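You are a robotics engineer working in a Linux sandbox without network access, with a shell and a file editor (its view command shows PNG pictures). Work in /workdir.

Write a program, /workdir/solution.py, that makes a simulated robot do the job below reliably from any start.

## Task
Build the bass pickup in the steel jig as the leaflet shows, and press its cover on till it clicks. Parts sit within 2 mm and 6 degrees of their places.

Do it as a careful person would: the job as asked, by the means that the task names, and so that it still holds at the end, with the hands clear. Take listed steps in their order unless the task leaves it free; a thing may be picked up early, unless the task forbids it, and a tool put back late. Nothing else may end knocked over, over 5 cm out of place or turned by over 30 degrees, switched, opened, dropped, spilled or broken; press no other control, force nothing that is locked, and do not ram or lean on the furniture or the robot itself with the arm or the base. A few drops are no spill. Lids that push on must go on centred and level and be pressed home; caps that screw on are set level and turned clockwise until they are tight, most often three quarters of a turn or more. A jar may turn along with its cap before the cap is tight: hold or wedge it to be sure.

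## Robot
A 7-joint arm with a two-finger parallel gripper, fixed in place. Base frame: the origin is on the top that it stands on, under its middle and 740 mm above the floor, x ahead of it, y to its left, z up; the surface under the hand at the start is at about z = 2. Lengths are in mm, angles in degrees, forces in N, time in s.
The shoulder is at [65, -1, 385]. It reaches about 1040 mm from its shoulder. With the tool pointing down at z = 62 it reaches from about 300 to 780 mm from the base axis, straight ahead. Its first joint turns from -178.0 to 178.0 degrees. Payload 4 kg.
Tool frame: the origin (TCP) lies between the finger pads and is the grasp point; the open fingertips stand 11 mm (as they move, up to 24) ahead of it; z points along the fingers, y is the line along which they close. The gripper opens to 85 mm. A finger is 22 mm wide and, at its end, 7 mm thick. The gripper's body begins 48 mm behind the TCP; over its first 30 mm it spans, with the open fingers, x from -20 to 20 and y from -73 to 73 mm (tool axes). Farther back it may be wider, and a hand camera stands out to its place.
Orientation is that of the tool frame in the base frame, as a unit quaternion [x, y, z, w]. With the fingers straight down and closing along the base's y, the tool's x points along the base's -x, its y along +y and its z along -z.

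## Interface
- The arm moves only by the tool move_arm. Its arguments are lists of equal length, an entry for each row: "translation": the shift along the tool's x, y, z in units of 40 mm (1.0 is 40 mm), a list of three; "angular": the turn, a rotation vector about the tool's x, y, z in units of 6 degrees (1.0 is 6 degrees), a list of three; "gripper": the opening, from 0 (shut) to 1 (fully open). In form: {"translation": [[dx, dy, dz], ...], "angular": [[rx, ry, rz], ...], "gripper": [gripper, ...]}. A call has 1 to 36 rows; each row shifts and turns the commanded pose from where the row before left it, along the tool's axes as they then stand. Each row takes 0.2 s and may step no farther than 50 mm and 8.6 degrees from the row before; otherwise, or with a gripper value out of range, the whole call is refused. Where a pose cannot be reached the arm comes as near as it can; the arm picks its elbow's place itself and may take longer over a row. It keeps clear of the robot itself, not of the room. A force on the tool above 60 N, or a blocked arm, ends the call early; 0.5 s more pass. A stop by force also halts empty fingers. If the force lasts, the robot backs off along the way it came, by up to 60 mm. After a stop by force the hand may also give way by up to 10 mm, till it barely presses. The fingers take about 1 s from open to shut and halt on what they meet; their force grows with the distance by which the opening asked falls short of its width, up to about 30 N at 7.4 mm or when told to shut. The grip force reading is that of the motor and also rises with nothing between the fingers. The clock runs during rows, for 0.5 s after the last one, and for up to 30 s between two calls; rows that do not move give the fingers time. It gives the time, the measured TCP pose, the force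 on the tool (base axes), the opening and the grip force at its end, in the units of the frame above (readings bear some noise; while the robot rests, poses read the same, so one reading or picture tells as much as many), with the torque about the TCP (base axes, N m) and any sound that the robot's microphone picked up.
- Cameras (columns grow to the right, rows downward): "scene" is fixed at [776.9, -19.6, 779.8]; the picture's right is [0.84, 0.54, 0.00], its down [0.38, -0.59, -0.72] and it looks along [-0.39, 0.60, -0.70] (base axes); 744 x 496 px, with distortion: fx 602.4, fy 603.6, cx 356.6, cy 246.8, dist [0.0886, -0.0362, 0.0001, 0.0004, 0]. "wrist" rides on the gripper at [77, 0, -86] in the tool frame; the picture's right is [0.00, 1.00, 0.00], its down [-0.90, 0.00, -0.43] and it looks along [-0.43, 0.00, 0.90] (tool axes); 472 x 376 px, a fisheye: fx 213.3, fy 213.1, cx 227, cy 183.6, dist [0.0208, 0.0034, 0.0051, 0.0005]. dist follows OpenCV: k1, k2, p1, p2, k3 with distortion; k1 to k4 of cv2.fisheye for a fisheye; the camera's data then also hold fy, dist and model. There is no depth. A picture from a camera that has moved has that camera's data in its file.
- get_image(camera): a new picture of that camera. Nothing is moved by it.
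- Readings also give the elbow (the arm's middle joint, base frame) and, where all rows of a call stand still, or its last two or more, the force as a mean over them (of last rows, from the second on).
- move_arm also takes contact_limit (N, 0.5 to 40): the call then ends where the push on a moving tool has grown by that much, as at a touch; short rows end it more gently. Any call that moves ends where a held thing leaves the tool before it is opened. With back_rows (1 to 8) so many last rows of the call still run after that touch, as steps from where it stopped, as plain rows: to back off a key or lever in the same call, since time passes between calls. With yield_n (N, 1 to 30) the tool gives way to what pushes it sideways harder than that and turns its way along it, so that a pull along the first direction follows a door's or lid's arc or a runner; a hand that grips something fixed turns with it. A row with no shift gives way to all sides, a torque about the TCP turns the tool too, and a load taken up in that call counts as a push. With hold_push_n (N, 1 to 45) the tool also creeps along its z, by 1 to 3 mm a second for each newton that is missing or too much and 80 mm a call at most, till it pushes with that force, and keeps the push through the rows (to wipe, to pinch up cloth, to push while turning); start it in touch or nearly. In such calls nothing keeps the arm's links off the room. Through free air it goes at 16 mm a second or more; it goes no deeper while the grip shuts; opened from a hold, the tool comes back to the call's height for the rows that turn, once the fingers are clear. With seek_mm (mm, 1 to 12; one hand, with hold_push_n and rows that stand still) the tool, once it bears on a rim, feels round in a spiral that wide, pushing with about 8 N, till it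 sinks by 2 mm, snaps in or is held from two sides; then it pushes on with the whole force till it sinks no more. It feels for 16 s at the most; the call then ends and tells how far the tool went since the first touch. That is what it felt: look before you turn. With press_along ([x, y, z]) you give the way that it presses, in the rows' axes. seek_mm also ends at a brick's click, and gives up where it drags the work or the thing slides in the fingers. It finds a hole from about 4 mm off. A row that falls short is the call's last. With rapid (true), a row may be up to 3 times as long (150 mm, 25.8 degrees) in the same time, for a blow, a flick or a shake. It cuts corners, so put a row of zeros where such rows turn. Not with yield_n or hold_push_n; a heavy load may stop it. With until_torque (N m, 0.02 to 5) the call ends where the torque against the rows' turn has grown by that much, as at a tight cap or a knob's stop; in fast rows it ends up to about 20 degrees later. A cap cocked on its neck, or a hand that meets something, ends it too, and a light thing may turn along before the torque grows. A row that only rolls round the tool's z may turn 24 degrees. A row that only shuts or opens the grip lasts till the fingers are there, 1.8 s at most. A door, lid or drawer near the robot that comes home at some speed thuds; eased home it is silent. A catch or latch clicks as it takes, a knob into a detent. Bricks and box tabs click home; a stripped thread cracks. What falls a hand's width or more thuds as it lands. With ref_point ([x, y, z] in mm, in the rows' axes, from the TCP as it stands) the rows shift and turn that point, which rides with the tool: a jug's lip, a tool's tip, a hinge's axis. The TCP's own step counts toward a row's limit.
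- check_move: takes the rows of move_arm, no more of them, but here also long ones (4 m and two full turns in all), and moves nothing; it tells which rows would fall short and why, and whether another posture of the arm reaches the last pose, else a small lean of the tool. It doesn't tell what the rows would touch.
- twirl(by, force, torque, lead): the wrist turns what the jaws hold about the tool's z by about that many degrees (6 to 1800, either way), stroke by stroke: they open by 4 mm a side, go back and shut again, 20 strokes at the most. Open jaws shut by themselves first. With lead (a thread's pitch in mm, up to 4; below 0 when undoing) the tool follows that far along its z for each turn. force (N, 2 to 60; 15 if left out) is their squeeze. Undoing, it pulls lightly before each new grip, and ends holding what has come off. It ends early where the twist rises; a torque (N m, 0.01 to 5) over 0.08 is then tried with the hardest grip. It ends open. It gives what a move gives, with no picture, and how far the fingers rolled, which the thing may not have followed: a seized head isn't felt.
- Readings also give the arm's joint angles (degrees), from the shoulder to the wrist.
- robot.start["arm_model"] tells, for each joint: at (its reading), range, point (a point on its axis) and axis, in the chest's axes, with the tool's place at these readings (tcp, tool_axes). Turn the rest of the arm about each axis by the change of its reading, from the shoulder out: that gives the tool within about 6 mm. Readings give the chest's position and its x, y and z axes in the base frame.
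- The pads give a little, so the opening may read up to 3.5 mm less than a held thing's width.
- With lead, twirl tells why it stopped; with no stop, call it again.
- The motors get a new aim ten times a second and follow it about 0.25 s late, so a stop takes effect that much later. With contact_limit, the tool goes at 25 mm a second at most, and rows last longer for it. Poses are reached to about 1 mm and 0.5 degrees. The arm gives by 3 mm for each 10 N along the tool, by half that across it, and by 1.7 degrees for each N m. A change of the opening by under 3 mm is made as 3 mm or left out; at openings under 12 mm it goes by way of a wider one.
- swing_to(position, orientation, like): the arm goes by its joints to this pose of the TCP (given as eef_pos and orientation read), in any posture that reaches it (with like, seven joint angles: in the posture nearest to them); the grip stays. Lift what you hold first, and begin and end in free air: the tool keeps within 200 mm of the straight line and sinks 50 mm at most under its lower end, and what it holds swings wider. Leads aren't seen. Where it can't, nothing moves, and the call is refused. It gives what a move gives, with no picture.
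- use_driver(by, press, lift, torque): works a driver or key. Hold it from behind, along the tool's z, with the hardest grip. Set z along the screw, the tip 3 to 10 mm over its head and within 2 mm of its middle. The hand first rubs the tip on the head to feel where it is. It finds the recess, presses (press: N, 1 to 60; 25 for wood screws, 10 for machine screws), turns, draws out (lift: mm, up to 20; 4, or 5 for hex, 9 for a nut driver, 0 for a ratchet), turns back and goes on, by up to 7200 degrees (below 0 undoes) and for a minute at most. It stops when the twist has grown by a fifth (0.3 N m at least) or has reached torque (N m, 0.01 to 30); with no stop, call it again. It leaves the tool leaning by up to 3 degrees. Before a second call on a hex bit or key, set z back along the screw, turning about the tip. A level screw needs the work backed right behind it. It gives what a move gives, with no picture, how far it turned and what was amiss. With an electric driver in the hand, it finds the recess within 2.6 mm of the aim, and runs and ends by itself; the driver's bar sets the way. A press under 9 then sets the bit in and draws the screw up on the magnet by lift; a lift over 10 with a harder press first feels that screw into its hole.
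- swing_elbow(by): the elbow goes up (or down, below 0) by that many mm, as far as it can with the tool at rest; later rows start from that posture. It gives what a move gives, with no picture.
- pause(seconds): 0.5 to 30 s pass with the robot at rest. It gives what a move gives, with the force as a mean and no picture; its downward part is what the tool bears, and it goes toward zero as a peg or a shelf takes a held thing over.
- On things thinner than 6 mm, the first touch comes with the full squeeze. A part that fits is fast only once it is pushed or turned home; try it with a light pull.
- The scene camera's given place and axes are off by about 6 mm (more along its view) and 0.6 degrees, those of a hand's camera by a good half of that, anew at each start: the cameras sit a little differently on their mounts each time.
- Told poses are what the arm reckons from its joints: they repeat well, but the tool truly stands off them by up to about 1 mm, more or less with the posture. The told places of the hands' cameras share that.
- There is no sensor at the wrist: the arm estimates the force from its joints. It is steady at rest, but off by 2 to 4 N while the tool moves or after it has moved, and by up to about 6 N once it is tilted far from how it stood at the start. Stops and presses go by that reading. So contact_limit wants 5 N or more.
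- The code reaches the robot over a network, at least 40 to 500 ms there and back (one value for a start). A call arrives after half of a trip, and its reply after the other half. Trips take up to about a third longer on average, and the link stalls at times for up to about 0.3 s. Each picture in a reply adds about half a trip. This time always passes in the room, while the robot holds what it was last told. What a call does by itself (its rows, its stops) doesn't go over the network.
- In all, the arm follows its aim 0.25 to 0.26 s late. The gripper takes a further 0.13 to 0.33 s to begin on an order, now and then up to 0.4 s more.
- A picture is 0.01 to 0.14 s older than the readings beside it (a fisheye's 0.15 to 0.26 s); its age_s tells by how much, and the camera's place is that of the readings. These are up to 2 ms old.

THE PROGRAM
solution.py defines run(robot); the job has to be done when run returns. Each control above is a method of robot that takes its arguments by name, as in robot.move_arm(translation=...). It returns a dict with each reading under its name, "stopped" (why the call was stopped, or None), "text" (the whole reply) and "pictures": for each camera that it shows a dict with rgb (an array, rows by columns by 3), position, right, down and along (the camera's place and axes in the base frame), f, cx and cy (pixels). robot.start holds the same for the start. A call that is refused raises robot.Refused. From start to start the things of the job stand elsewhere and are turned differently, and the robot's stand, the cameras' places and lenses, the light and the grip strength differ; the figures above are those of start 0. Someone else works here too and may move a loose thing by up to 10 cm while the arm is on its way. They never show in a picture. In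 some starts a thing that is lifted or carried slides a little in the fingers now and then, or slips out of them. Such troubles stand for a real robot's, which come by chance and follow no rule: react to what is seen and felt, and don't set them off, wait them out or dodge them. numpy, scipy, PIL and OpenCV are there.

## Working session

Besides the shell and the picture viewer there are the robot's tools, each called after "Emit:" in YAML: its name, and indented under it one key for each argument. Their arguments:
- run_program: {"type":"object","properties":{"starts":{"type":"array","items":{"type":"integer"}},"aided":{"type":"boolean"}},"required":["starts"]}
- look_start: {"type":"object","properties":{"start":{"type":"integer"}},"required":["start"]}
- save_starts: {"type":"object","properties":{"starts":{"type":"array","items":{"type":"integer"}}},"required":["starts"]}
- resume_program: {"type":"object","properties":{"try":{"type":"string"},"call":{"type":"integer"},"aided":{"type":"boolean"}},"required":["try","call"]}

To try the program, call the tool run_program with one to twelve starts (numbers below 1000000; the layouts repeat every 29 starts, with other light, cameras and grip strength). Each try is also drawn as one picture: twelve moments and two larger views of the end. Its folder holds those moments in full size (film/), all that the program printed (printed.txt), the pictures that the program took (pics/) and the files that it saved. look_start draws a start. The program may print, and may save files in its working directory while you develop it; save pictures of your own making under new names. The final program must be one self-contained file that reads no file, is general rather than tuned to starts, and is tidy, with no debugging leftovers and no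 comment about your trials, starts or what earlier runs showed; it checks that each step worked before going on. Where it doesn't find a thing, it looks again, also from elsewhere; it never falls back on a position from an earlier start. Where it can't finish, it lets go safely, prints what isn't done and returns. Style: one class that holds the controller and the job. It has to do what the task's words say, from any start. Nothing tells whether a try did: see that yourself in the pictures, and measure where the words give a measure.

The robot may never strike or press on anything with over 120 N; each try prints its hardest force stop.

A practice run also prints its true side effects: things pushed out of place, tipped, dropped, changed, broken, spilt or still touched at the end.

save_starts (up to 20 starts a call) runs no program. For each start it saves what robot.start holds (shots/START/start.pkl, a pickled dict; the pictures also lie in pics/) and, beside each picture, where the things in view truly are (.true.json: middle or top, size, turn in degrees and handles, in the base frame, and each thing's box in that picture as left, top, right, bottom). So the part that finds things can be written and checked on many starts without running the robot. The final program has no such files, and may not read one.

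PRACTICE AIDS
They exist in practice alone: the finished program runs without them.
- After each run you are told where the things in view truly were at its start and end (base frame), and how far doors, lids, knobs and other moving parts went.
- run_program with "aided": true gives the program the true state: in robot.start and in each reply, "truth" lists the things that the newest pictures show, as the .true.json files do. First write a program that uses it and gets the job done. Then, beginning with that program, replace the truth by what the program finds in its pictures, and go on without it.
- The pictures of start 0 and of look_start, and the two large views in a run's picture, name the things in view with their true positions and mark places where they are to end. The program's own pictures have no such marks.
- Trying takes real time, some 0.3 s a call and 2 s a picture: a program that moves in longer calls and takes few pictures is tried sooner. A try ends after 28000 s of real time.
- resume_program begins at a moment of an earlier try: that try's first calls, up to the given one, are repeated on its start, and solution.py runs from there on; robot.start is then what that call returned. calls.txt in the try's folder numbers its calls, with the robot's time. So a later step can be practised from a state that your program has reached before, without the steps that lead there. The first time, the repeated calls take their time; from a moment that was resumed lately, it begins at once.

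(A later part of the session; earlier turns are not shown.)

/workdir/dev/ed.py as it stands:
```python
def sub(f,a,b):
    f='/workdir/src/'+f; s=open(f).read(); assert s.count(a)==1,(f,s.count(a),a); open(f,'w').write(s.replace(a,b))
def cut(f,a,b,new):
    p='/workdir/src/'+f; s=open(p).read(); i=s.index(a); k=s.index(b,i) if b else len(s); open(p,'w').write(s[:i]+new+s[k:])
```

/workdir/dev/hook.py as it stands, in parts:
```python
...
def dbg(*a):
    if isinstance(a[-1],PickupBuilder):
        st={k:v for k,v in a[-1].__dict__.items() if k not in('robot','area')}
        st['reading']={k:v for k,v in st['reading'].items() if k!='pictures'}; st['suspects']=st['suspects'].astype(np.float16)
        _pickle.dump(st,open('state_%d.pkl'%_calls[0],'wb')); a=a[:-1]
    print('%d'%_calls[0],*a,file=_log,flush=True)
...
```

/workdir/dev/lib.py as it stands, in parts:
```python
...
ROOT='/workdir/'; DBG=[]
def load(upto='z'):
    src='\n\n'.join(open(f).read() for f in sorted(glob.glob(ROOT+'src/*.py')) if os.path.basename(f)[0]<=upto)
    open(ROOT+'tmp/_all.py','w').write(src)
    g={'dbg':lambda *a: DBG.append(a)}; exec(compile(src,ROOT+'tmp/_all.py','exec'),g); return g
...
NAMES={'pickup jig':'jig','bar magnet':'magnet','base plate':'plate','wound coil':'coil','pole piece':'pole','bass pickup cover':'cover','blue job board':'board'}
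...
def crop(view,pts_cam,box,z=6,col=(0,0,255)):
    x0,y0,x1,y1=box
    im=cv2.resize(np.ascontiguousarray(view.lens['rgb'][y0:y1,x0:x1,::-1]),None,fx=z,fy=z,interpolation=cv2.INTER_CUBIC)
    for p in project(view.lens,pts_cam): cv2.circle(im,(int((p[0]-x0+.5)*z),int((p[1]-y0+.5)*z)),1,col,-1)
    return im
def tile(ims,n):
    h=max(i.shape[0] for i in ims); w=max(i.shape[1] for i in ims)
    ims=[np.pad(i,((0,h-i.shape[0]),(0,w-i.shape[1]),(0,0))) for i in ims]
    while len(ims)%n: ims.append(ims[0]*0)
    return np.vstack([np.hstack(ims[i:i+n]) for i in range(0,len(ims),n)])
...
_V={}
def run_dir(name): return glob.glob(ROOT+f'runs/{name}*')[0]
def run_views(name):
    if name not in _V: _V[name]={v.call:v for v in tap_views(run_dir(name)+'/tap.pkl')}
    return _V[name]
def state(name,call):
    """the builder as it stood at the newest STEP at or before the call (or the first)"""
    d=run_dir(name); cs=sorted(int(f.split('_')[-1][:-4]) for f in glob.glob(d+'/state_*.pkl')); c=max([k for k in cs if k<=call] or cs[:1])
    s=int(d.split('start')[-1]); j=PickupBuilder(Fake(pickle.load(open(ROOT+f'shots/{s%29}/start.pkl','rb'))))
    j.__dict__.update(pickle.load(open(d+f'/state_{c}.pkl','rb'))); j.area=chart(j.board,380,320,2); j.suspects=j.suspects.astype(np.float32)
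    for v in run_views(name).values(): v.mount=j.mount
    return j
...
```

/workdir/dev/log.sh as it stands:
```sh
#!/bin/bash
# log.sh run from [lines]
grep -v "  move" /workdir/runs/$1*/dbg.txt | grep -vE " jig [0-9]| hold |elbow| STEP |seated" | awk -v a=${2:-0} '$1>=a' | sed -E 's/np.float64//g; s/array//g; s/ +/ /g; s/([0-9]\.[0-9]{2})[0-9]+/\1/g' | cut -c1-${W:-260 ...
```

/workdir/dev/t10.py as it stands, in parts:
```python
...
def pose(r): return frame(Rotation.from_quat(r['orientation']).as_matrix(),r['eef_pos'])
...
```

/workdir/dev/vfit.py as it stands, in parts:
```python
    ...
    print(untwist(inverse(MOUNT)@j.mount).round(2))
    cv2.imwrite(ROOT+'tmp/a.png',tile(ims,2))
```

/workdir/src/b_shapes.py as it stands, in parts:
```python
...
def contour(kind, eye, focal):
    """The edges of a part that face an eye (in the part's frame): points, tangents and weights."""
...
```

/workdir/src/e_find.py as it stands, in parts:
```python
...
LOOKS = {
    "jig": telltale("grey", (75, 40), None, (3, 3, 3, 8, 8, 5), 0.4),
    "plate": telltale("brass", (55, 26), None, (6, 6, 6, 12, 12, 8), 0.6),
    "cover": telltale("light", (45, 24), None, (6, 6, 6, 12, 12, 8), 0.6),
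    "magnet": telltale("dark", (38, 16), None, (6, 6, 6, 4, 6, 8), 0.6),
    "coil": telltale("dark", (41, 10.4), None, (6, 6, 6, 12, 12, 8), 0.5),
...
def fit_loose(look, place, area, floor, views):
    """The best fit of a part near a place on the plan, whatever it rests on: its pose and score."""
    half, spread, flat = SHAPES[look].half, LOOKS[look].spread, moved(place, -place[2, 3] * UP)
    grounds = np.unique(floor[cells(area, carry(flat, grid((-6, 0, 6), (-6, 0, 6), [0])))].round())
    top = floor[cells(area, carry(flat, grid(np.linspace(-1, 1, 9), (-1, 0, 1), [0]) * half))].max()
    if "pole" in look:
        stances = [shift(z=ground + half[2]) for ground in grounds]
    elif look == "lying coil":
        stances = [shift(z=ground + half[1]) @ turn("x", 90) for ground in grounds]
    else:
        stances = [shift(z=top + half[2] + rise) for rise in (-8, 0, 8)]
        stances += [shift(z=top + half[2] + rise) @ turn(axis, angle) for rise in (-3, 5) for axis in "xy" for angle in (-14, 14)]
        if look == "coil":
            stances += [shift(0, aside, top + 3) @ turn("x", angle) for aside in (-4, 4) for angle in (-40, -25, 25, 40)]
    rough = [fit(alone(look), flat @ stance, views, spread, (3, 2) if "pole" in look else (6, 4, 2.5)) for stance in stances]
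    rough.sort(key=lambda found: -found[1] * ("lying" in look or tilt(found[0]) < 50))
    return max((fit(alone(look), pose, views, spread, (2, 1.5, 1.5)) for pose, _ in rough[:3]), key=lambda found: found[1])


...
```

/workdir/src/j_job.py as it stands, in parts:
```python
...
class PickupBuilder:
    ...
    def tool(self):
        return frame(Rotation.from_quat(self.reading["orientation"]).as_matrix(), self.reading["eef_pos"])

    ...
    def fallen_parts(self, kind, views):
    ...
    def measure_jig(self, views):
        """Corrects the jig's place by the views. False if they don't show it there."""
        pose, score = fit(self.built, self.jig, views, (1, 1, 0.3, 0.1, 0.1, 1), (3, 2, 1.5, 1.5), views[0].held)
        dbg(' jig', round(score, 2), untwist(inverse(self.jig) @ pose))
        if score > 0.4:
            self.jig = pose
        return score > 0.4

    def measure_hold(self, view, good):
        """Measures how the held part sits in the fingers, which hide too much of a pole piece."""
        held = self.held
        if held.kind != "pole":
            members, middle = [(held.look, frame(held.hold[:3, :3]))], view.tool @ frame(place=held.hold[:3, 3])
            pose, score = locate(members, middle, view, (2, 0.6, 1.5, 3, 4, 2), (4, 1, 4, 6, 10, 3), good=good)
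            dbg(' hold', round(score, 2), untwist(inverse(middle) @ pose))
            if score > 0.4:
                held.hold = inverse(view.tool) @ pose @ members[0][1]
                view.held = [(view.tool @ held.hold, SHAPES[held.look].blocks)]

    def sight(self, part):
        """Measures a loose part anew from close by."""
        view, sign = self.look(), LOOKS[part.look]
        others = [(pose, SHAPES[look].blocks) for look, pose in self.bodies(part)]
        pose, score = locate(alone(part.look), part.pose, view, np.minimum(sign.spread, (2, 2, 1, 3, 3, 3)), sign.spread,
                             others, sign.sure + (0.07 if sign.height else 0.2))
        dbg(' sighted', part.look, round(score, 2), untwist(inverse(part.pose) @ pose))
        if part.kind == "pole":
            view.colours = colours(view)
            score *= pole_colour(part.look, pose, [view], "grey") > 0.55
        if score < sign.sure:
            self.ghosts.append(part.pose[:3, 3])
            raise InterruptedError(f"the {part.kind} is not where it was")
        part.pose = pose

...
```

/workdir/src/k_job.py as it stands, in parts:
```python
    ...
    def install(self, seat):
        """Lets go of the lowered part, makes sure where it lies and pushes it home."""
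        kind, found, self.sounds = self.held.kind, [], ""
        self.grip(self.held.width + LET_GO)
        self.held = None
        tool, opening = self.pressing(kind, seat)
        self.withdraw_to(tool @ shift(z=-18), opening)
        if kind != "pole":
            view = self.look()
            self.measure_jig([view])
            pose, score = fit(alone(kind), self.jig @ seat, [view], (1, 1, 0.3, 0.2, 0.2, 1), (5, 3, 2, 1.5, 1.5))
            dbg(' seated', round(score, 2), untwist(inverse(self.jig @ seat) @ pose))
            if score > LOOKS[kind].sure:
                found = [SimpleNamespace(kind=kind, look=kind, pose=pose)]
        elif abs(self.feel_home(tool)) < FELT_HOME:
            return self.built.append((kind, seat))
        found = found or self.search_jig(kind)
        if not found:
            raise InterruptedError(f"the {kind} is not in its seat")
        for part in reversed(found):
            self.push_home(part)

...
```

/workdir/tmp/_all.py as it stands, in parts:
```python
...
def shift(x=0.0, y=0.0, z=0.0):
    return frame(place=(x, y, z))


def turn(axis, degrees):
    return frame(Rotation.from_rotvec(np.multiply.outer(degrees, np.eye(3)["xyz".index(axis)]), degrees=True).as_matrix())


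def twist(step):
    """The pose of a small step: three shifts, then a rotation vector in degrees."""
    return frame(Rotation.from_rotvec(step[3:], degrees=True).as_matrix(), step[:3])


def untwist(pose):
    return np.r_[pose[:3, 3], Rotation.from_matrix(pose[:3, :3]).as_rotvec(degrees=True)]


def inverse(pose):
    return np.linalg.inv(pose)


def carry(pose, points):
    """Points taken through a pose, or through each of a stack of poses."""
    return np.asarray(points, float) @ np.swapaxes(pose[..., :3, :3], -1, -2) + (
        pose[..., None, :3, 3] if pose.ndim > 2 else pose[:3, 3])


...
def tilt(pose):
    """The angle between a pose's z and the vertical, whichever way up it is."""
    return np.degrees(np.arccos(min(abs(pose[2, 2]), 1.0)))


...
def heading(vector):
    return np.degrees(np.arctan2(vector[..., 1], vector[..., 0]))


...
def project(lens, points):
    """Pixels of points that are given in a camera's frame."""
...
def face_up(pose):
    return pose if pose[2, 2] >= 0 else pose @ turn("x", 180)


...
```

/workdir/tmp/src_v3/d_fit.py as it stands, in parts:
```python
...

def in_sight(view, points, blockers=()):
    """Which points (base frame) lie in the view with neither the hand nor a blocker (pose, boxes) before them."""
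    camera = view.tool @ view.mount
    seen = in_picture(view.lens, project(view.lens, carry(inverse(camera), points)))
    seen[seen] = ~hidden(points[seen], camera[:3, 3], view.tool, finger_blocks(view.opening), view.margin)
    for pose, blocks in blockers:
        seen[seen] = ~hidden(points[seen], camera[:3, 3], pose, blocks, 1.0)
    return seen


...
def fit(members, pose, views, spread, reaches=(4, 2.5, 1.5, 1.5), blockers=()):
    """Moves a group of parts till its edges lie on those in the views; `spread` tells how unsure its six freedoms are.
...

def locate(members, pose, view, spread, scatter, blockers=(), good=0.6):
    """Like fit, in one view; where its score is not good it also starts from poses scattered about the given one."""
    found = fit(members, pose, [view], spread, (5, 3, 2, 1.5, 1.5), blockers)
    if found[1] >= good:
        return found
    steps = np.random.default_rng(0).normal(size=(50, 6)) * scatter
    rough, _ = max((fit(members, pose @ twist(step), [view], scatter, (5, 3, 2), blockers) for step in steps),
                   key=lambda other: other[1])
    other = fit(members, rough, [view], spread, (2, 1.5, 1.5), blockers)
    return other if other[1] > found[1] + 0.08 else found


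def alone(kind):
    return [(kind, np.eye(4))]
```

Emit:
run_program:
  starts: [95,96,97,99,101,102]
  aided: true

```text
start 95: the program ran to its end; ended at 232 s after 120 calls; force stops 0; side effects: none; picture: runs/021_start95/film.png
truly, at the start (base frame, mm): pickup jig middle [445.0, 480.0, 23.0], turned 90.0 degrees; bar magnet middle [345.0, 315.0, 21.0], turned 90.0 degrees; base plate middle [312.0, 464.0, 21.0], turned 2.0 degrees; wound coil middle [548.0, 560.0, 14.0], turned 6.0 degrees; wound coil middle [529.0, 703.0, 17.0], turned -147.0 degrees; pole piece middle [421.0, 379.0, 20.0], turned -66.0 degrees; pole piece middle [380.0, 372.0, 20.0], turned -111.0 degrees; pole piece middle [286.0, 377.0, 12.0], turned -27.0 degrees; pole piece middle [545.0, 420.0, 7.0], turned -90.0 degrees; pole piece middle [424.0, 341.0, 20.0], turned -94.0 degrees; pole piece middle [310.0, 587.0, 20.0], turned 71.0 degrees; pole piece middle [459.0, 232.0, 7.0], turned 0.0 degrees; pole piece middle [474.0, 326.0, 20.0], turned -73.0 degrees; bass pickup cover middle [340.0, 669.0, 18.0], turned 25.0 degrees; blue job board middle [415.0, 480.0, 10.0], turned 90.0 degrees; polish bottle middle [480.0, 180.0, 52.0], turned 90.0 degrees
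truly, at the end (base frame, mm): pickup jig middle [445.0, 480.0, 23.0], turned 90.0 degrees; bar magnet middle [445.0, 480.0, 25.0], turned 91.0 degrees; base plate middle [445.0, 480.0, 34.0], turned 90.0 degrees; wound coil middle [434.0, 480.0, 37.0], turned 90.0 degrees; wound coil middle [456.0, 481.0, 37.0], turned -90.0 degrees; pole piece middle [421.0, 379.0, 20.0], turned -66.0 degrees; pole piece middle [380.0, 372.0, 20.0], turned -111.0 degrees; pole piece middle [286.0, 377.0, 12.0], turned -27.0 degrees; pole piece middle [545.0, 420.0, 7.0], turned -90.0 degrees; pole piece middle [424.0, 341.0, 20.0], turned -94.0 degrees; pole piece middle [310.0, 587.0, 20.0], turned 71.0 degrees; pole piece middle [459.0, 232.0, 7.0], turned 0.0 degrees; pole piece middle [474.0, 326.0, 20.0], turned -73.0 degrees; bass pickup cover middle [340.0, 669.0, 18.0], turned 25.0 degrees; blue job board middle [415.0, 480.0, 10.0], turned 90.0 degrees; polish bottle middle [480.0, 180.0, 52.0], turned 90.0 degrees
Setback: injected slip.
Traceback (most recent call last):
  File "solution.py", line 1404, in run
    PickupBuilder(robot).build()
    ~~~~~~~~~~~~~~~~~~~~~~~~~~^^
  File "solution.py", line 1390, in build
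    self.add_part(self.due()[0])
    ~~~~~~~~~~~~~^^^^^^^^^^^^^^^
  File "solution.py", line 1427, in _stop
    if kind==_STOP: self.leave(); raise SystemError('dev stop')
                                  ^^^^^^^^^^^^^^^^^^^^^^^^^^^^^
SystemError: dev stop

start 96: the program ran to its end; ended at 1014 s after 552 calls; force stops 0; side effects: none; picture: runs/021_start96/film.png
truly, at the start (base frame, mm): pickup jig middle [345.0, 480.0, 23.0], turned 90.0 degrees; bar magnet middle [245.0, 315.0, 21.0], turned 90.0 degrees; base plate middle [206.0, 507.0, 22.0], turned 48.0 degrees; wound coil middle [429.0, 700.0, 17.0], turned -66.0 degrees; wound coil middle [449.0, 597.0, 14.0], turned 56.0 degrees; pole piece middle [327.0, 358.0, 20.0], turned -123.0 degrees; pole piece middle [385.0, 230.0, 12.0], turned 160.0 degrees; pole piece middle [394.0, 375.0, 20.0], turned -169.0 degrees; pole piece middle [330.0, 580.0, 20.0], turned -76.0 degrees; pole piece middle [306.0, 312.0, 20.0], turned 173.0 degrees; pole piece middle [207.0, 377.0, 20.0], turned 137.0 degrees; pole piece middle [216.0, 232.0, 12.0], turned 103.0 degrees; pole piece middle [245.0, 629.0, 20.0], turned 80.0 degrees; bass pickup cover middle [182.0, 670.0, 16.0], turned -121.0 degrees; leaflet middle [-54.0, 520.0, 133.0], turned 91.0 degrees; blue job board middle [315.0, 480.0, 10.0], turned 90.0 degrees
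truly, at the end (base frame, mm): pickup jig middle [345.0, 480.0, 23.0], turned 90.0 degrees; bar magnet middle [345.0, 481.0, 25.0], turned 90.0 degrees; base plate middle [346.0, 480.0, 34.0], turned 90.0 degrees; wound coil middle [323.0, 529.0, 36.0], turned -71.0 degrees; wound coil middle [357.0, 481.0, 37.0], turned 90.0 degrees; pole piece middle [327.0, 358.0, 20.0], turned -123.0 degrees; pole piece middle [385.0, 230.0, 12.0], turned 160.0 degrees; pole piece middle [394.0, 375.0, 20.0], turned -169.0 degrees; pole piece middle [330.0, 580.0, 20.0], turned -76.0 degrees; pole piece middle [306.0, 312.0, 20.0], turned 173.0 degrees; pole piece middle [207.0, 377.0, 20.0], turned 137.0 degrees; pole piece middle [216.0, 232.0, 12.0], turned 103.0 degrees; pole piece middle [245.0, 629.0, 20.0], turned 80.0 degrees; bass pickup cover middle [182.0, 670.0, 16.0], turned -121.0 degrees; blue job board middle [315.0, 480.0, 10.0], turned 90.0 degrees; polish bottle middle [380.0, 180.0, 52.0], turned 90.0 degrees
Setback: injected slip.
Setback: injected slip.
Setback: stopped in row 10: the held thing left the tool; the commanded pose is now the measured one.
Setback: no coil was found.
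Setback: no coil was found.
Setback: no coil was found.
Setback: no coil was found.
Setback: no coil was found.
Setback: no coil was found.
Setback: no coil was found.
Setback: no coil was found.
Setback: no coil was found.
Setback: there is no room to grasp the coil.
Setback: no coil was found.
Setback: no coil was found.
Setback: no coil was found.
Setback: no coil was found.
Not fitted: 1 x coil, 8 x pole, 1 x cover.

start 97: the program ran to its end; ended at 170 s after 97 calls; force stops 0; side effects: none; picture: runs/021_start97/film.png
truly, at the start (base frame, mm): pickup jig middle [445.0, 480.0, 23.0], turned 90.0 degrees; bar magnet middle [345.0, 315.0, 21.0], turned 90.0 degrees; base plate middle [288.0, 527.0, 19.0], turned 158.0 degrees; wound coil middle [522.0, 650.0, 17.0], turned -57.0 degrees; wound coil middle [302.0, 690.0, 17.0], turned -114.0 degrees; pole piece middle [554.0, 356.0, 12.0], turned -97.0 degrees; pole piece middle [546.0, 499.0, 7.0], turned -91.0 degrees; pole piece middle [447.0, 324.0, 20.0], turned -24.0 degrees; pole piece middle [520.0, 432.0, 20.0], turned -145.0 degrees; pole piece middle [543.0, 303.0, 12.0], turned -8.0 degrees; pole piece middle [317.0, 390.0, 20.0], turned 163.0 degrees; pole piece middle [378.0, 553.0, 20.0], turned -104.0 degrees; pole piece middle [407.0, 265.0, 20.0], turned -158.0 degrees; bass pickup cover middle [438.0, 663.0, 18.0], turned -106.0 degrees; polish bottle middle [480.0, 180.0, 52.0], turned 90.0 degrees; fret oil bottle middle [549.0, 180.0, 43.0], turned 90.0 degrees
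truly, at the end (base frame, mm): pickup jig middle [445.0, 480.0, 23.0], turned 90.0 degrees; bar magnet middle [445.0, 480.0, 25.0], turned 90.0 degrees; base plate middle [445.0, 481.0, 34.0], turned 90.0 degrees; wound coil middle [434.0, 481.0, 37.0], turned -90.0 degrees; wound coil middle [456.0, 481.0, 37.0], turned -90.0 degrees; pole piece middle [554.0, 356.0, 12.0], turned -97.0 degrees; pole piece middle [546.0, 499.0, 7.0], turned -91.0 degrees; pole piece middle [447.0, 324.0, 20.0], turned -24.0 degrees; pole piece middle [520.0, 432.0, 20.0], turned -145.0 degrees; pole piece middle [543.0, 303.0, 12.0], turned -8.0 degrees; pole piece middle [317.0, 390.0, 20.0], turned 163.0 degrees; pole piece middle [378.0, 553.0, 20.0], turned -104.0 degrees; pole piece middle [407.0, 265.0, 20.0], turned -158.0 degrees; bass pickup cover middle [438.0, 663.0, 18.0], turned -106.0 degrees; blue job board middle [415.0, 480.0, 10.0], turned 90.0 degrees; polish bottle middle [480.0, 180.0, 52.0], turned 90.0 degrees
Traceback (most recent call last):
  File "solution.py", line 1404, in run
    PickupBuilder(robot).build()
    ~~~~~~~~~~~~~~~~~~~~~~~~~~^^
  File "solution.py", line 1390, in build
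    self.add_part(self.due()[0])
    ~~~~~~~~~~~~~^^^^^^^^^^^^^^^
  File "solution.py", line 1427, in _stop
    if kind==_STOP: self.leave(); raise SystemError('dev stop')
                                  ^^^^^^^^^^^^^^^^^^^^^^^^^^^^^
SystemError: dev stop

start 99: the program ran to its end; ended at 654 s after 399 calls; force stops 0; side effects: none; picture: runs/021_start99/film.png
truly, at the start (base frame, mm): pickup jig middle [421.0, 519.0, 23.0], turned 90.0 degrees; bar magnet middle [345.0, 365.0, 21.0], turned 90.0 degrees; base plate middle [291.0, 523.0, 18.0], turned -29.0 degrees; wound coil middle [311.0, 618.0, 17.0], turned -2.0 degrees; wound coil middle [490.0, 674.0, 17.0], turned -169.0 degrees; pole piece middle [525.0, 599.0, 20.0], turned -171.0 degrees; pole piece middle [503.0, 271.0, 12.0], turned -92.0 degrees; pole piece middle [558.0, 284.0, 12.0], turned -123.0 degrees; pole piece middle [554.0, 541.0, 12.0], turned 170.0 degrees; pole piece middle [447.0, 288.0, 12.0], turned -110.0 degrees; pole piece middle [283.0, 409.0, 12.0], turned 41.0 degrees; pole piece middle [397.0, 385.0, 20.0], turned 25.0 degrees; pole piece middle [527.0, 479.0, 20.0], turned -141.0 degrees; bass pickup cover middle [288.0, 718.0, 17.0], turned 37.0 degrees; bridge middle [515.0, -10.0, 6.0], turned 90.0 degrees; pick tin middle [472.0, 155.0, 30.0], turned 90.0 degrees
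truly, at the end (base frame, mm): pickup jig middle [421.0, 519.0, 23.0], turned 90.0 degrees; bar magnet middle [422.0, 518.0, 25.0], turned -90.0 degrees; base plate middle [422.0, 519.0, 34.0], turned -90.0 degrees; wound coil middle [411.0, 519.0, 37.0], turned 91.0 degrees; wound coil middle [433.0, 519.0, 37.0], turned -90.0 degrees; pole piece middle [525.0, 599.0, 20.0], turned -171.0 degrees; pole piece middle [503.0, 271.0, 12.0], turned -92.0 degrees; pole piece middle [554.0, 541.0, 12.0], turned 170.0 degrees; pole piece middle [447.0, 288.0, 12.0], turned -110.0 degrees; pole piece middle [283.0, 409.0, 12.0], turned 41.0 degrees; pole piece middle [397.0, 385.0, 20.0], turned 25.0 degrees; pole piece middle [527.0, 479.0, 20.0], turned -141.0 degrees; bass pickup cover middle [288.0, 718.0, 17.0], turned 37.0 degrees; blue job board middle [415.0, 530.0, 10.0], turned 90.0 degrees; polish bottle middle [480.0, 230.0, 52.0], turned 90.0 degrees; fret oil bottle middle [549.0, 230.0, 43.0], turned 90.0 degrees
Setback: injected slip.
A magnet lies amiss and has to be taken up again.
Setback: there is no room to grasp the magnet.
A magnet lies amiss and has to be taken up again.
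Setback: the fingers missed the magnet.
Setback: there is no room to grasp the magnet.
A magnet lies amiss and has to be taken up again.
Setback: injected slip.
Setback: the fingers missed the magnet.
Setback: injected slip.
Setback: injected slip.
Traceback (most recent call last):
  File "solution.py", line 1404, in run
    PickupBuilder(robot).build()
    ~~~~~~~~~~~~~~~~~~~~~~~~~~^^
  File "solution.py", line 1390, in build
    self.add_part(self.due()[0])
    ~~~~~~~~~~~~~^^^^^^^^^^^^^^^
  File "solution.py", line 1427, in _stop
    if kind==_STOP: self.leave(); raise SystemError('dev stop')
                                  ^^^^^^^^^^^^^^^^^^^^^^^^^^^^^
SystemError: dev stop

start 101: the program ran to its end; ended at 207 s after 128 calls; force stops 0; side effects: none; picture: runs/021_start101/film.png
truly, at the start (base frame, mm): pickup jig middle [395.0, 430.0, 23.0], turned 90.0 degrees; bar magnet middle [295.0, 265.0, 21.0], turned 90.0 degrees; base plate middle [268.0, 443.0, 24.0], turned 52.0 degrees; wound coil middle [307.0, 557.0, 17.0], turned -2.0 degrees; wound coil middle [287.0, 646.0, 17.0], turned -144.0 degrees; pole piece middle [504.0, 258.0, 12.0], turned -135.0 degrees; pole piece middle [331.0, 311.0, 20.0], turned 57.0 degrees; pole piece middle [501.0, 645.0, 12.0], turned -143.0 degrees; pole piece middle [254.0, 297.0, 20.0], turned -126.0 degrees; pole piece middle [378.0, 298.0, 20.0], turned -15.0 degrees; pole piece middle [456.0, 313.0, 20.0], turned -132.0 degrees; pole piece middle [278.0, 180.0, 7.0], turned 180.0 degrees; pole piece middle [321.0, 173.0, 12.0], turned -84.0 degrees; bass pickup cover middle [497.0, 381.0, 16.0], turned -128.0 degrees; leaflet middle [-44.0, 555.0, 133.0], turned 78.0 degrees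; blue job board middle [365.0, 430.0, 10.0], turned 90.0 degrees
truly, at the end (base frame, mm): pickup jig middle [395.0, 430.0, 23.0], turned 90.0 degrees; bar magnet middle [395.0, 430.0, 25.0], turned 90.0 degrees; base plate middle [395.0, 430.0, 34.0], turned 90.0 degrees; wound coil middle [384.0, 429.0, 37.0], turned 90.0 degrees; wound coil middle [406.0, 430.0, 37.0], turned -90.0 degrees; pole piece middle [504.0, 258.0, 12.0], turned -135.0 degrees; pole piece middle [331.0, 311.0, 20.0], turned 57.0 degrees; pole piece middle [501.0, 645.0, 12.0], turned -143.0 degrees; pole piece middle [254.0, 297.0, 20.0], turned -126.0 degrees; pole piece middle [378.0, 298.0, 20.0], turned -15.0 degrees; pole piece middle [456.0, 313.0, 20.0], turned -132.0 degrees; pole piece middle [278.0, 180.0, 7.0], turned 180.0 degrees; pole piece middle [321.0, 173.0, 12.0], turned -84.0 degrees; bass pickup cover middle [497.0, 381.0, 16.0], turned -128.0 degrees; blue job board middle [365.0, 430.0, 10.0], turned 90.0 degrees; polish bottle middle [430.0, 130.0, 52.0], turned 90.0 degrees
Setback: injected slip.
Traceback (most recent call last):
  File "solution.py", line 1404, in run
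    PickupBuilder(robot).build()
    ~~~~~~~~~~~~~~~~~~~~~~~~~~^^
  File "solution.py", line 1390, in build
    self.add_part(self.due()[0])
    ~~~~~~~~~~~~~^^^^^^^^^^^^^^^
  File "solution.py", line 1427, in _stop
    if kind==_STOP: self.leave(); raise SystemError('dev stop')
                                  ^^^^^^^^^^^^^^^^^^^^^^^^^^^^^
SystemError: dev stop

start 102: the program ran to its end; ended at 342 s after 169 calls; force stops 0; side effects: none; picture: runs/021_start102/film.png
truly, at the start (base frame, mm): pickup jig middle [395.0, 530.0, 23.0], turned 90.0 degrees; bar magnet middle [295.0, 365.0, 21.0], turned 90.0 degrees; base plate middle [283.0, 530.0, 24.0], turned 90.0 degrees; wound coil middle [497.0, 631.0, 12.0], turned -89.0 degrees; wound coil middle [369.0, 653.0, 17.0], turned -12.0 degrees; pole piece middle [474.0, 513.0, 20.0], turned -164.0 degrees; pole piece middle [336.0, 516.0, 20.0], turned -26.0 degrees; pole piece middle [419.0, 415.0, 20.0], turned -39.0 degrees; pole piece middle [503.0, 411.0, 12.0], turned 55.0 degrees; pole piece middle [226.0, 447.0, 12.0], turned -37.0 degrees; pole piece middle [354.0, 272.0, 12.0], turned -107.0 degrees; pole piece middle [316.0, 452.0, 20.0], turned 9.0 degrees; pole piece middle [307.0, 424.0, 20.0], turned -104.0 degrees; bass pickup cover middle [262.0, 690.0, 18.0], turned 159.0 degrees; wax jar middle [499.0, 155.0, 25.0], turned 90.0 degrees; fret oil bottle middle [499.0, 230.0, 43.0], turned 90.0 degrees
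truly, at the end (base frame, mm): pickup jig middle [395.0, 530.0, 23.0], turned 90.0 degrees; bar magnet middle [395.0, 531.0, 25.0], turned 90.0 degrees; base plate middle [396.0, 530.0, 34.0], turned 90.0 degrees; wound coil middle [406.0, 530.0, 37.0], turned -90.0 degrees; wound coil middle [385.0, 530.0, 37.0], turned 90.0 degrees; pole piece middle [474.0, 513.0, 20.0], turned -164.0 degrees; pole piece middle [336.0, 516.0, 20.0], turned -26.0 degrees; pole piece middle [419.0, 415.0, 20.0], turned -39.0 degrees; pole piece middle [503.0, 411.0, 12.0], turned 55.0 degrees; pole piece middle [226.0, 447.0, 12.0], turned -37.0 degrees; pole piece middle [354.0, 272.0, 12.0], turned -107.0 degrees; pole piece middle [316.0, 452.0, 20.0], turned 9.0 degrees; pole piece middle [307.0, 424.0, 20.0], turned -104.0 degrees; bass pickup cover middle [262.0, 690.0, 18.0], turned 159.0 degrees; blue job board middle [365.0, 530.0, 10.0], turned 90.0 degrees; polish bottle middle [430.0, 230.0, 52.0], turned 90.0 degrees
Setback: the fingers missed the coil.
Setback: injected slip.
Traceback (most recent call last):
  File "solution.py", line 1404, in run
    PickupBuilder(robot).build()
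    ~~~~~~~~~~~~~~~~~~~~~~~~~~^^
  File "solution.py", line 1390, in build
    self.add_part(self.due()[0])
    ~~~~~~~~~~~~~^^^^^^^^^^^^^^^
  File "solution.py", line 1427, in _stop
    if kind==_STOP: self.leave(); raise SystemError('dev stop')
                                  ^^^^^^^^^^^^^^^^^^^^^^^^^^^^^
SystemError: dev stop
```

```bash
cd /workdir; W=200 dev/log.sh 021_start96 25 34 | grep -v -E "seat |felt" | sed -E 's/; (lying )?pole.*//'; echo;  W=200 dev/log.sh 021_start99 25 70 | grep -v -E "felt" | sed -E 's/; (lying )?pole.*//'
```

```text
27 sighted magnet 0.92 [0.66 0.17 0.85 0.63 0.11 0.14]
27 grasp [ 1.26 0. -22.71 -0. -10. 0. ] 45.0 15
35 INJECTED magnet [-93.72 57.2 35.97]
35 SETBACK injected slip
54 survey plate 207,507,15 t16 0.67; cover 182,670,15 t8 0.73; magnet 289,387,12 t3 0.78; coil 449,597,14 t11 0.73; coil 429,699,17 t0 0.61
57 sighted magnet 0.88 [ 0.52 -0.16 0.87 1.48 -1.45 -0.16]
57 grasp [ 0.62 0. -22.02 0. -5. 0. ] 45.0 8
64 INJECTED magnet [-92.18 56.31 22.15]
64 SETBACK injected slip
83 survey plate 207,507,16 t16 0.65; cover 182,669,15 t8 0.73; magnet 289,388,12 t0 0.74; coil 449,597,14 t11 0.70; coil 429,699,17 t1 0.61
86 sighted magnet 0.9 [-0.19 0.06 1.17 -1.18 -0.38 -0.59]
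86 grasp [ 0.62 0. -22.02 0. -5. 0. ] 45.0 7
105 sighted plate 0.88 [-0.14 -0.02 0.28 -0.7 -0.27 0.13]
105 grasp [ -0.22 0. -16.18 0. 0. -180. ] 65.0 5
123 sighted coil 0.92 [-0.34 0.34 -0.16 0.82 0.19 -0.09]
123 grasp [ 1.39 -0. -21.44 15.69 0. -179.32] 33.8 8
142 sighted coil 0.79 [ 0.19 0.29 -0.09 0.57 -0.86 0.5 ]
142 grasp [ -7.97 0. -21.88 0. 35. -0. ] 33.8 59
146 park [337.62 626.07 37.81] (([17.5 , 30.31, -0. ]), (149.99)) 0.0
153 sighted coil 0.82 [-0.34 0.28 0.38 -1.19 0.11 -0.37]
153 grasp [ -0. -0. -24.89 0. -0. 0. ] 33.8 13
158 SETBACK stopped in row 10: the held thing left the tool; the commanded pose is now the measured one
177 survey cover 182,670,15 t8 0.73
186 on jig coil [ 0. -11. 21.] t1 s0.88 m0.53; coil [ 0. 11. 18.] t1 s0.27 m0.21; coil [41. 19. 24.] t5 s0.31 m0.18; coil [-3. 11. 18.] t3 s0.30 m0.18; lying coil [ 3. -11. 37.] t89 s0.26 m0.16;
186 SETBACK no coil was found
205 survey cover 182,669,15 t8 0.73
214 on jig coil [ 0. -11. 21.] t1 s0.84 m0.51; coil [ 0. 11. 18.] t1 s0.26 m0.21; coil [-1. 12. 19.] t18 s0.32 m0.19; coil [41. 19. 26.] t12 s0.32 m0.19; coil [59. 25. 18.] t11 s0.38 m0.17;
214 SETBACK no coil was found

27 sighted magnet 0.92 [-0.3 0.09 0.7 0.2 -0.75 0. ]
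27 grasp [ 0.62 0. -22.02 0. -5. -0. ] 45.0 6
35 INJECTED magnet [-25.41 12.89 34. ]
35 SETBACK injected slip
55 survey plate 292,522,12 t9 0.70; cover 287,718,16 t8 0.74; coil 490,673,17 t2 0.78; coil 311,617,16 t3 0.72
64 on jig magnet [-35. 22. 12.] t18 s0.73 m0.45; magnet [ 1. -1. 10.] t1 s0.29 m0.23; magnet [ 0. -1. 7.] t7 s0.37 m0.22; magnet [ 92. 101. -29.] t4 s0.36 m0.22; magnet [ 1. 22. 15.] t16 s0.39 m0.18;
67 sighted magnet 0.77 [-2.96 1.4 -9.68 -5.24 2.64 1.51]
67 SETBACK there is no room to grasp the magnet
86 survey plate 292,522,12 t9 0.67; cover 287,718,16 t8 0.76; coil 490,673,16 t0 0.76; coil 311,618,15 t1 0.72
95 on jig magnet [-35. 21. 11.] t9 s0.61 m0.38; magnet [ 0. -0. 11.] t1 s0.34 m0.27; magnet [ 0. -1. 5.] t1 s0.38 m0.23; magnet [ 90. 101. -28.] t4 s0.32 m0.19; magnet [-11. 103. -8.] t17 s0.32 m0.18;
98 sighted magnet 0.88 [ 0.45 -0.5 0.21 -5.05 1.54 -1.67]
98 grasp [ -6.7 1.71 -23.23 4. 5. 0.17] 45.0 58
103 SETBACK the fingers missed the magnet
122 survey plate 292,522,12 t9 0.68; cover 287,718,15 t8 0.75; coil 490,673,16 t1 0.79; coil 311,617,15 t2 0.74
131 on jig magnet [-28. 21. 11.] t11 s0.60 m0.35; magnet [ 0. -0. 11.] t2 s0.33 m0.26; magnet [ 2. 0. 11.] t9 s0.36 m0.22; magnet [-1. 20. 11.] t7 s0.45 m0.21; magnet [ 91. 107. -23.] t15 s0.35 m0.21;
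131 SETBACK there is no room to grasp the magnet
150 survey plate 292,522,12 t10 0.67; cover 288,718,16 t8 0.75; coil 490,674,16 t0 0.74; coil 311,618,15 t1 0.69
159 on jig magnet [-29. 21. 14.] t20 s0.65 m0.38; magnet [ 0. -0. 11.] t2 s0.31 m0.25; magnet [ 91. 101. -29.] t1 s0.36 m0.22; magnet [ 2. -0. 11.] t9 s0.35 m0.21; magnet [ 2. 19. 12.] t9 s0.43 m0.20;
162 sighted magnet 0.89 [ 0.38 -0.72 0.29 -2.57 -0.2 0.65]
165 sighted magnet 0.84 [-1.22 0.28 -0.41 1.82 -1.92 -0.31]
168 sighted magnet 0.89 [ 0.46 0.24 -0.1 0.77 0.71 0.1 ]
168 grasp [ 20.66 0. -24.13 7.85 0. -179.83] 45.0 102
172 park [490.11 448.92 36.26] (([ 5., -0., 0.]), (89.94)) 3.42
179 sighted magnet 0.85 [ 0.3 1.75 1.33 1.62 -0.95 0.78]
179 grasp [ -0. 0. -12.24 0. 0. -90. ] 85.0 107
186 INJECTED magnet [-48.71 -71.11 13.3 ]
186 SETBACK injected slip
206 survey plate 292,522,12 t9 0.69; cover 287,718,16 t8 0.73; magnet 490,470,13 t1 0.78; coil 489,673,16 t1 0.78; coil 311,617,16 t2 0.72
209 sighted magnet 0.87 [-0.59 0.02 -0.07 -0.47 -0.61 0.04]
212 sighted magnet 0.83 [-0.28 -2.05 0.68 3.39 0.93 -0.29]
215 sighted magnet 0.78 [ 0.64 2.16 -0.14 -3.56 -1.3 0.01]
215 grasp [-13.91 1.73 -24.46 3.98 14.99 0.52] 38.0 97
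221 SETBACK the fingers missed the magnet
240 survey plate 292,522,12 t10 0.66; cover 288,718,16 t8 0.75; coil 490,674,16 t0 0.77; coil 310,618,15 t1 0.71
249 on jig magnet [ 0. -0. 11.] t2 s0.35 m0.28; magnet [ 2. 1. 12.] t7 s0.37 m0.22; magnet [36. 24. 3.] t6 s0.47 m0.22; magnet [ 89. 98. -26.] t3 s0.33 m0.20; magnet [-11. 108. -15.] t15 s0.35 m0.19;
252 sighted magnet 0.87 [-2.68 -0.18 0.54 3.53 0.62 -0.16]
255 sighted magnet 0.9 [-1.31 0.05 0.89 0.66 -1.51 0.11]
255 grasp [ -12. 0. -21.15 -0. 0. -180. ] 38.0 30
265 seat magnet drop 0.0 gap 5.4 [ 0.33 -0.15 4.75 -0.91 -1.03 -0.53]
271 seat magnet drop 0.0 gap 5.3 [-0.79 -0.43 4.49 0.27 1.28 -0.06]
277 seat magnet drop 0.0 gap -1.4 [ 0.41 0.08 -1.63 -0.11 -0.32 0.04]
285 sighted plate 0.87 [-0.19 0.64 0.64 -0.2 -0.4 -0.23]
285 grasp [ -6.88 0. -17.31 -0. 10. 0. ] 65.0 12
293 INJECTED plate [ 3.84 86.63 34.29]
293 SETBACK injected slip
312 survey cover 287,718,15 t8 0.73; coil 490,673,17 t1 0.80; coil 311,617,16 t4 0.72
321 on jig plate [ 0. -0. 14.] t0 s0.20 m0.16; plate [ 1. -0. 13.] t3 s0.21 m0.12;
324 sighted plate 0.87 [-0.23 0.97 0.32 0.23 -0.28 -0.08]
324 grasp [ 19.62 0. -16.02 0. 5. 0. ] 65.0 13
334 seat plate drop 0.0 gap 0.5 [ 0.51 0.13 0.17 -0.3 0.31 -0.16]
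342 sighted coil 0.73 [-0.54 0.42 0.79 -1.45 0.12 -0.03]
342 grasp [ 3.75 -1.72 -22.24 38.75 -6.1 -174.79] 33.8 28
350 INJECTED coil [ -0.15 -11.13 43. ]
350 SETBACK injected slip
369 survey cover 287,718,16 t8 0.76; coil 311,618,15 t1 0.70
378 on jig coil [ -0. -11. 20.] t0 s0.79 m0.63; coil [ -0. -11. 20.] t1 s0.79 m0.48; coil [ -0. -11. 20.] t1 s0.79 m0.43; coil [-0. 9. 8.] t11 s0.42 m0.25; coil [ 0. 11. 18.] t0 s0.29 m0.24;
383 sighted coil 0.73 [-0.59 0.99 0.34 1.46 -0.26 0.08]
383 grasp [ -0. 0. -24.89 0. 0. -180. ] 33.8 11
393 seat coil drop 7.2 gap 7.6 [ 0.52 -0.26 7.11 -0.43 -0.66 -0.13]
```

```bash
cd /workdir/dev; python - <<'E'
from lib import *
ims=[]
for name,cs in (('021_start96',(180,183,186)),('021_start99',(58,61,64))):
    V=run_views(name); j=state(name,cs[0])
    for c in cs:
        k=min(V,key=lambda k:abs(k-c))
        im=cv2.resize(np.ascontiguousarray(V[k].lens['rgb'][50:260,106:356,::-1]),None,fx=2,fy=2,interpolation=cv2.INTER_CUBIC); cv2.putText(im,f'{name[-2:]} {k}',(5,20),0,0.7,(0,255,255),2); ims.append(im)
    for t in V[k].truth:
        if t['name'] in('wound coil','bar magnet'): print(name,t['name'],carry(inverse(j.jig),t['centre']).round(),t['tilt'],t['yaw']-heading(j.jig[:,0]))
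cv2.imwrite(ROOT+'tmp/a.png',tile(ims,3))
E
```

```text
021_start96 bar magnet [1. 1. 9.] 0 -0.1027969133643154
021_start96 wound coil [49. 23. 19.] 13 -161.10279691336433
021_start96 wound coil [  1. -11.  21.] 0 -0.1027969133643154
021_start99 bar magnet [-34.  22.  15.] 19 4.542252570272211
021_start99 wound coil [100. 109.   1.] 0 -92.45774742972779
021_start99 wound coil [155. -70.   0.] 0 -259.45774742972776
```

View /workdir/tmp/a.png

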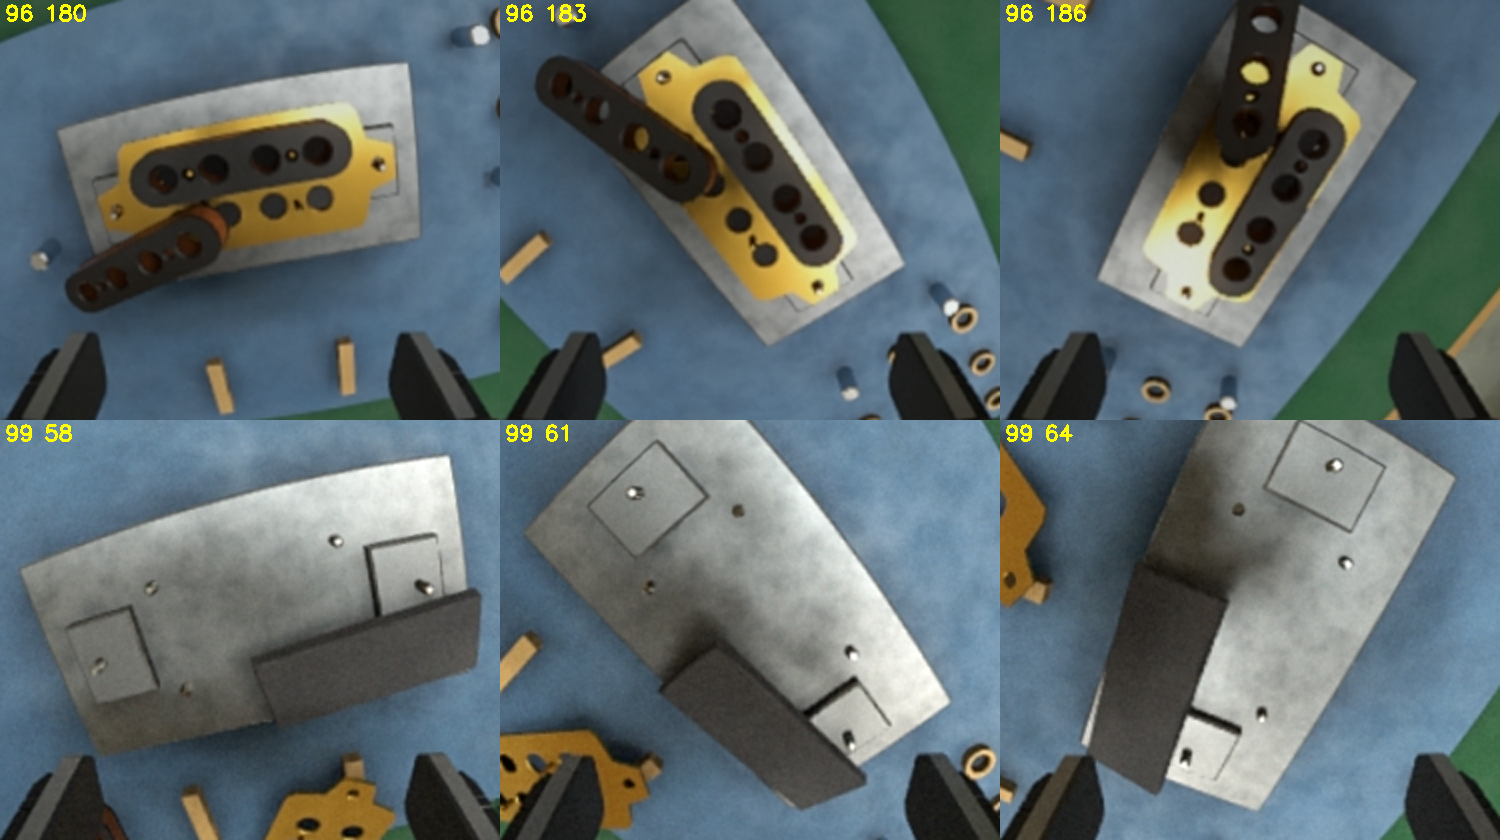

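```bash
cd /workdir/dev; cat > tfall.py <<'E'
from lib import *
import lib,re,time
np.set_printoptions(precision=0,suppress=True,linewidth=200)
INV={v:k for k,v in NAMES.items()}
S=[]
for d in sorted(glob.glob(ROOT+'runs/019*')+glob.glob(ROOT+'runs/0[2-9][1-9]*')+glob.glob(ROOT+'runs/0[3-9]0*')):
    name=d.split('/')[-1]; c=d+'/falls.pkl'
    if not os.path.exists(c):
        out=[]; L=open(d+'/dbg.txt').read().splitlines(); last=None
        for l in L:
            m=re.match(r'(\d+)  on jig (?:lying )?(\w+)',l)
            if m and m[2]!='pole':
                call=int(m[1]); V=run_views(name); j=state(name,call); vs=[V[k] for k in sorted(V) if k<=call][-3:]
                T=[t for t in vs[1].truth or [] if t['name']==INV[m[2]]]; key=str([t['centre'] for t in T])
                if key!=last and T: out.append((name,call,m[2],{k:getattr(j,k) for k in('jig','board','built')},vs,T))
                last=key
        lib._V.clear(); pickle.dump(out,open(c,'wb'))
    S+=pickle.load(open(c,'rb'))
j=state('020_start90',100)
for name,call,kind,d,vs,T in S:
    if sys.argv[1:] and not any(a in f'{name}:{call}' for a in sys.argv[1:]): continue
    j.__dict__.update(d); j.ghosts=[]; j.loose=[]; j.measure_jig(vs); t0=time.time()
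    known=[j.jig@s for k,s in j.built if k==kind]
    T=[t for t in T if np.abs(carry(inverse(j.jig),t['centre'])[:2]).max()<125 and all(np.linalg.norm(t['centre']-k[:3,3])>6 for k in known)]
    F=j.fallen_parts(kind,vs); out=''
    for t in T:
        out+=' | true %s t%d:'%(carry(inverse(j.jig),t['centre']),t['tilt'])
        cen=lambda p:carry(face_up(p.pose),[0,0,4.5*(kind=='plate')])
        p=min(F,key=lambda p:np.linalg.norm(cen(p)-t['centre']),default=None)
        if p is None or np.linalg.norm(cen(p)-t['centre'])>20: out+=' MISS'
        else: out+=' err %s t%d s%.2f m%.2f'%(cen(p)-t['centre']+[0,0,1],tilt(p.pose),p.score,p.merit); F=[f for f in F if f is not p]
    for p in F: out+=' | EXTRA %s s%.2f m%.2f'%(carry(inverse(j.jig),p.pose[:3,3]),p.score,p.merit)
    print(name[:3],name.split('start')[1],call,kind,out,'%.1fs'%(time.time()-t0))
E
python tfall.py
```

```text
019 61 83 plate  | true [37. 50.  9.] t19: err [ 0. -1. -1.] t18 s0.84 m0.44 0.8s
019 62 88 plate  | true [-31. -25.  17.] t20: err [-0.  1.  1.] t19 s0.86 m0.49 1.0s
021 102 114 coil  1.5s
021 102 166 coil  | true [  1. -11.  21.] t0: err [ 0. -0. -0.] t0 s0.81 m0.65 2.2s
021 95 63 magnet  | true [2. 1. 9.] t0: err [-0.  1.  1.] t1 s0.65 m0.52 0.9s
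021 96 186 coil  | true [49. 23. 20.] t13: MISS 2.2s
021 99 64 magnet  | true [-34.  22.  14.] t19: err [-0. -1. -1.] t18 s0.73 m0.45 0.9s
021 99 131 magnet  | true [-28.  21.  14.] t21: MISS 0.8s
021 99 249 magnet  | true [-49. -74.  -2.] t0: MISS 0.9s
021 99 321 plate  | true [ 3. 80. 10.] t4: MISS 1.0s
021 99 378 coil  | true [100. 109.   1.] t0: MISS | true [  0. -12.  22.] t0: err [-0. -1. -1.] t0 s0.79 m0.63 2.1s
```

```bash
cd /workdir/dev; python - <<'E'
from ed import *
cut('d_fit.py','def locate(','def alone(','''def locate(members, found, views, spread, scatter, good, blockers=()):
    """Improves a fit (pose, score) that is not good, by fitting anew from poses scattered about it."""
    chance = np.random.default_rng(0)
    for share in (1, 1, 0.5):
        if found[1] < good:
            starts = [found[0] @ twist(step) for step in chance.normal(size=(30, 6)) * scatter * share]
            rough, _ = max((fit(members, start, views, scatter, (5, 3, 2), blockers) for start in starts), key=lambda one: one[1])
            other = fit(members, rough, views, spread, (2, 1.5, 1.5), blockers)
            found = other if other[1] > found[1] + 0.06 else found
    return found


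''')
sub('e_find.py','''    return max((fit(alone(look), pose, views, spread, (2, 1.5, 1.5)) for pose, _ in rough[:3]), key=lambda found: found[1])
''','''    best = max((fit(alone(look), pose, views, spread, (2, 1.5, 1.5)) for pose, _ in rough[:3]), key=lambda found: found[1])
    return best if LOOKS[look].height else locate(alone(look), best, views, spread, (6, 5, 5, 12, 12, 10), 0.75)
''')
sub('j_job.py','''            pose, score = locate(members, middle, view, (2, 0.6, 1.5, 3, 4, 2), (4, 1, 4, 6, 10, 3), good=good)
''','''            spread = (2, 0.6, 1.5, 3, 4, 2)
            pose, score = locate(members, fit(members, middle, [view], spread, FAR), [view], spread, (4, 1, 4, 6, 10, 3), good)
''')
cut('j_job.py','''        pose, score = locate(alone(part.look)''','''        dbg(' sighted''','''        members, spread = alone(part.look), np.minimum(sign.spread, (2, 2, 1, 3, 3, 3))
        pose, score = locate(members, fit(members, part.pose, [view], spread, FAR, others), [view], spread, sign.spread,
                             sign.sure + (0.07 if sign.height else 0.2), others)
''')
sub('k_job.py','''(1, 1, 0.3, 0.2, 0.2, 1), (5, 3, 2, 1.5, 1.5))''','''(1, 1, 0.3, 0.2, 0.2, 1), FAR)''')
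sub('d_fit.py','''def in_sight(''','''FAR = (5, 3, 2, 1.5, 1.5)   # how many pixels away edges are sought, round by round, from a rough pose


def in_sight(''') if 'def in_sight(' in open('/workdir/src/d_fit.py').read() else print('no')
E
grep -n "def in_sight" ../src/*; head -5 ../src/d_fit.py; python tfall.py
```

```text
../src/d_fit.py:37:def in_sight(view, points, blockers=()):
def make_view(picture, reading):
    """A wrist picture with the tool's pose and the opening at which it was taken."""
    axes = Rotation.from_matrix(np.array([picture["right"], picture["down"], picture["along"]]).T).as_matrix()
    light = 85 * (picture["rgb"].astype(np.float32) / 130) ** 1.5
    return SimpleNamespace(lens=picture, image=light, opening=reading["grip_width"], mount=MOUNT, held=[], margin=2.0,
019 61 83 plate  | true [37. 50.  9.] t19: err [ 0. -1. -1.] t18 s0.84 m0.44 2.3s
019 62 88 plate  | true [-31. -25.  17.] t20: err [-0.  1.  1.] t19 s0.86 m0.49 4.2s
021 102 114 coil  5.1s
021 102 166 coil  | true [  1. -11.  21.] t0: err [ 0. -0. -0.] t0 s0.81 m0.65 5.7s
021 95 63 magnet  | true [2. 1. 9.] t0: err [-0.  1.  1.] t1 s0.65 m0.52 5.0s
021 96 186 coil  | true [49. 23. 20.] t13: err [  6. -17.   6.] t12 s0.50 m0.30 8.1s
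021 99 64 magnet  | true [-34.  22.  14.] t19: err [-0. -1. -1.] t18 s0.73 m0.45 5.2s
021 99 131 magnet  | true [-28.  21.  14.] t21: MISS 4.8s
021 99 249 magnet  | true [-49. -74.  -2.] t0: err [-0. -0.  1.] t0 s0.78 m0.51 4.8s
021 99 321 plate  | true [ 3. 80. 10.] t4: err [-0. -1. -2.] t4 s0.83 m0.44 4.5s
021 99 378 coil  | true [100. 109.   1.] t0: err [-1.  0. -2.] t2 s0.73 m0.55 | true [  0. -12.  22.] t0: err [-0. -1. -1.] t0 s0.79 m0.63 6.2s
```

```bash
cd /workdir/dev; cat > /tmp/v.py <<'E'
import sys; sys.path.insert(0,'/workdir/dev')
from lib import *
np.set_printoptions(precision=1,suppress=True,linewidth=200)
j=state('020_start90',100); ims=[]
for nm,cl in (('021_start96',186),('021_start99',131)):
    name,call,kind,d,vs,T=[s for s in pickle.load(open(run_dir(nm)+'/falls.pkl','rb')) if s[1]==cl][0]
    j.__dict__.update(d); j.measure_jig(vs)
    t=max(T,key=lambda t:t['tilt']); res=[]
    for a in range(0,360,30):
        p=shift(*t['centre'])@turn('z',t['yaw'])@turn('z',a)@turn('x',t['tilt'])@turn('z',-a)
        res.append(fit(alone(kind),p,vs,LOOKS[kind].spread,(5,3,2,1.5,1.5)))
    p,s=max(res,key=lambda r:r[1]); print(s,untwist(inverse(j.jig)@p),tilt(p),[round(r[1],2) for r in res])
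    for v in vs:
        tc=inverse(v.tool@v.mount)@p; pts,_,w=contour(kind,inverse(tc)[:3,3],v.lens['f']); c=project(v.lens,tc[:3,3]).astype(int)
        ims.append(crop(v,carry(tc,pts),(max(c[0]-60,0),max(c[1]-60,0),c[0]+60,c[1]+60),4))
cv2.imwrite(ROOT+'tmp/a.png',tile(ims,3))
E
python /tmp/v.py
```

```text
0.7375401288591888 [  48.9   22.1   20.7  -18.3   -2.9 -160.2] 13.121166728174543 [np.float64(0.74), np.float64(0.74), np.float64(0.72), np.float64(0.74), np.float64(0.73), np.float64(0.73), np.float64(0.74), np.float64(0.74), np.float64(0.74), np.float64(0.74), np.float64(0.74), np.float64(0.74)]
0.6530938752862535 [-28.9  20.5  14.1 -21.1  -0.   -4.5] 20.926019740866696 [np.float64(0.44), np.float64(0.41), np.float64(0.42), np.float64(0.43), np.float64(0.58), np.float64(0.65), np.float64(0.65), np.float64(0.63), np.float64(0.36), np.float64(0.34), np.float64(0.38), np.float64(0.37)]
```

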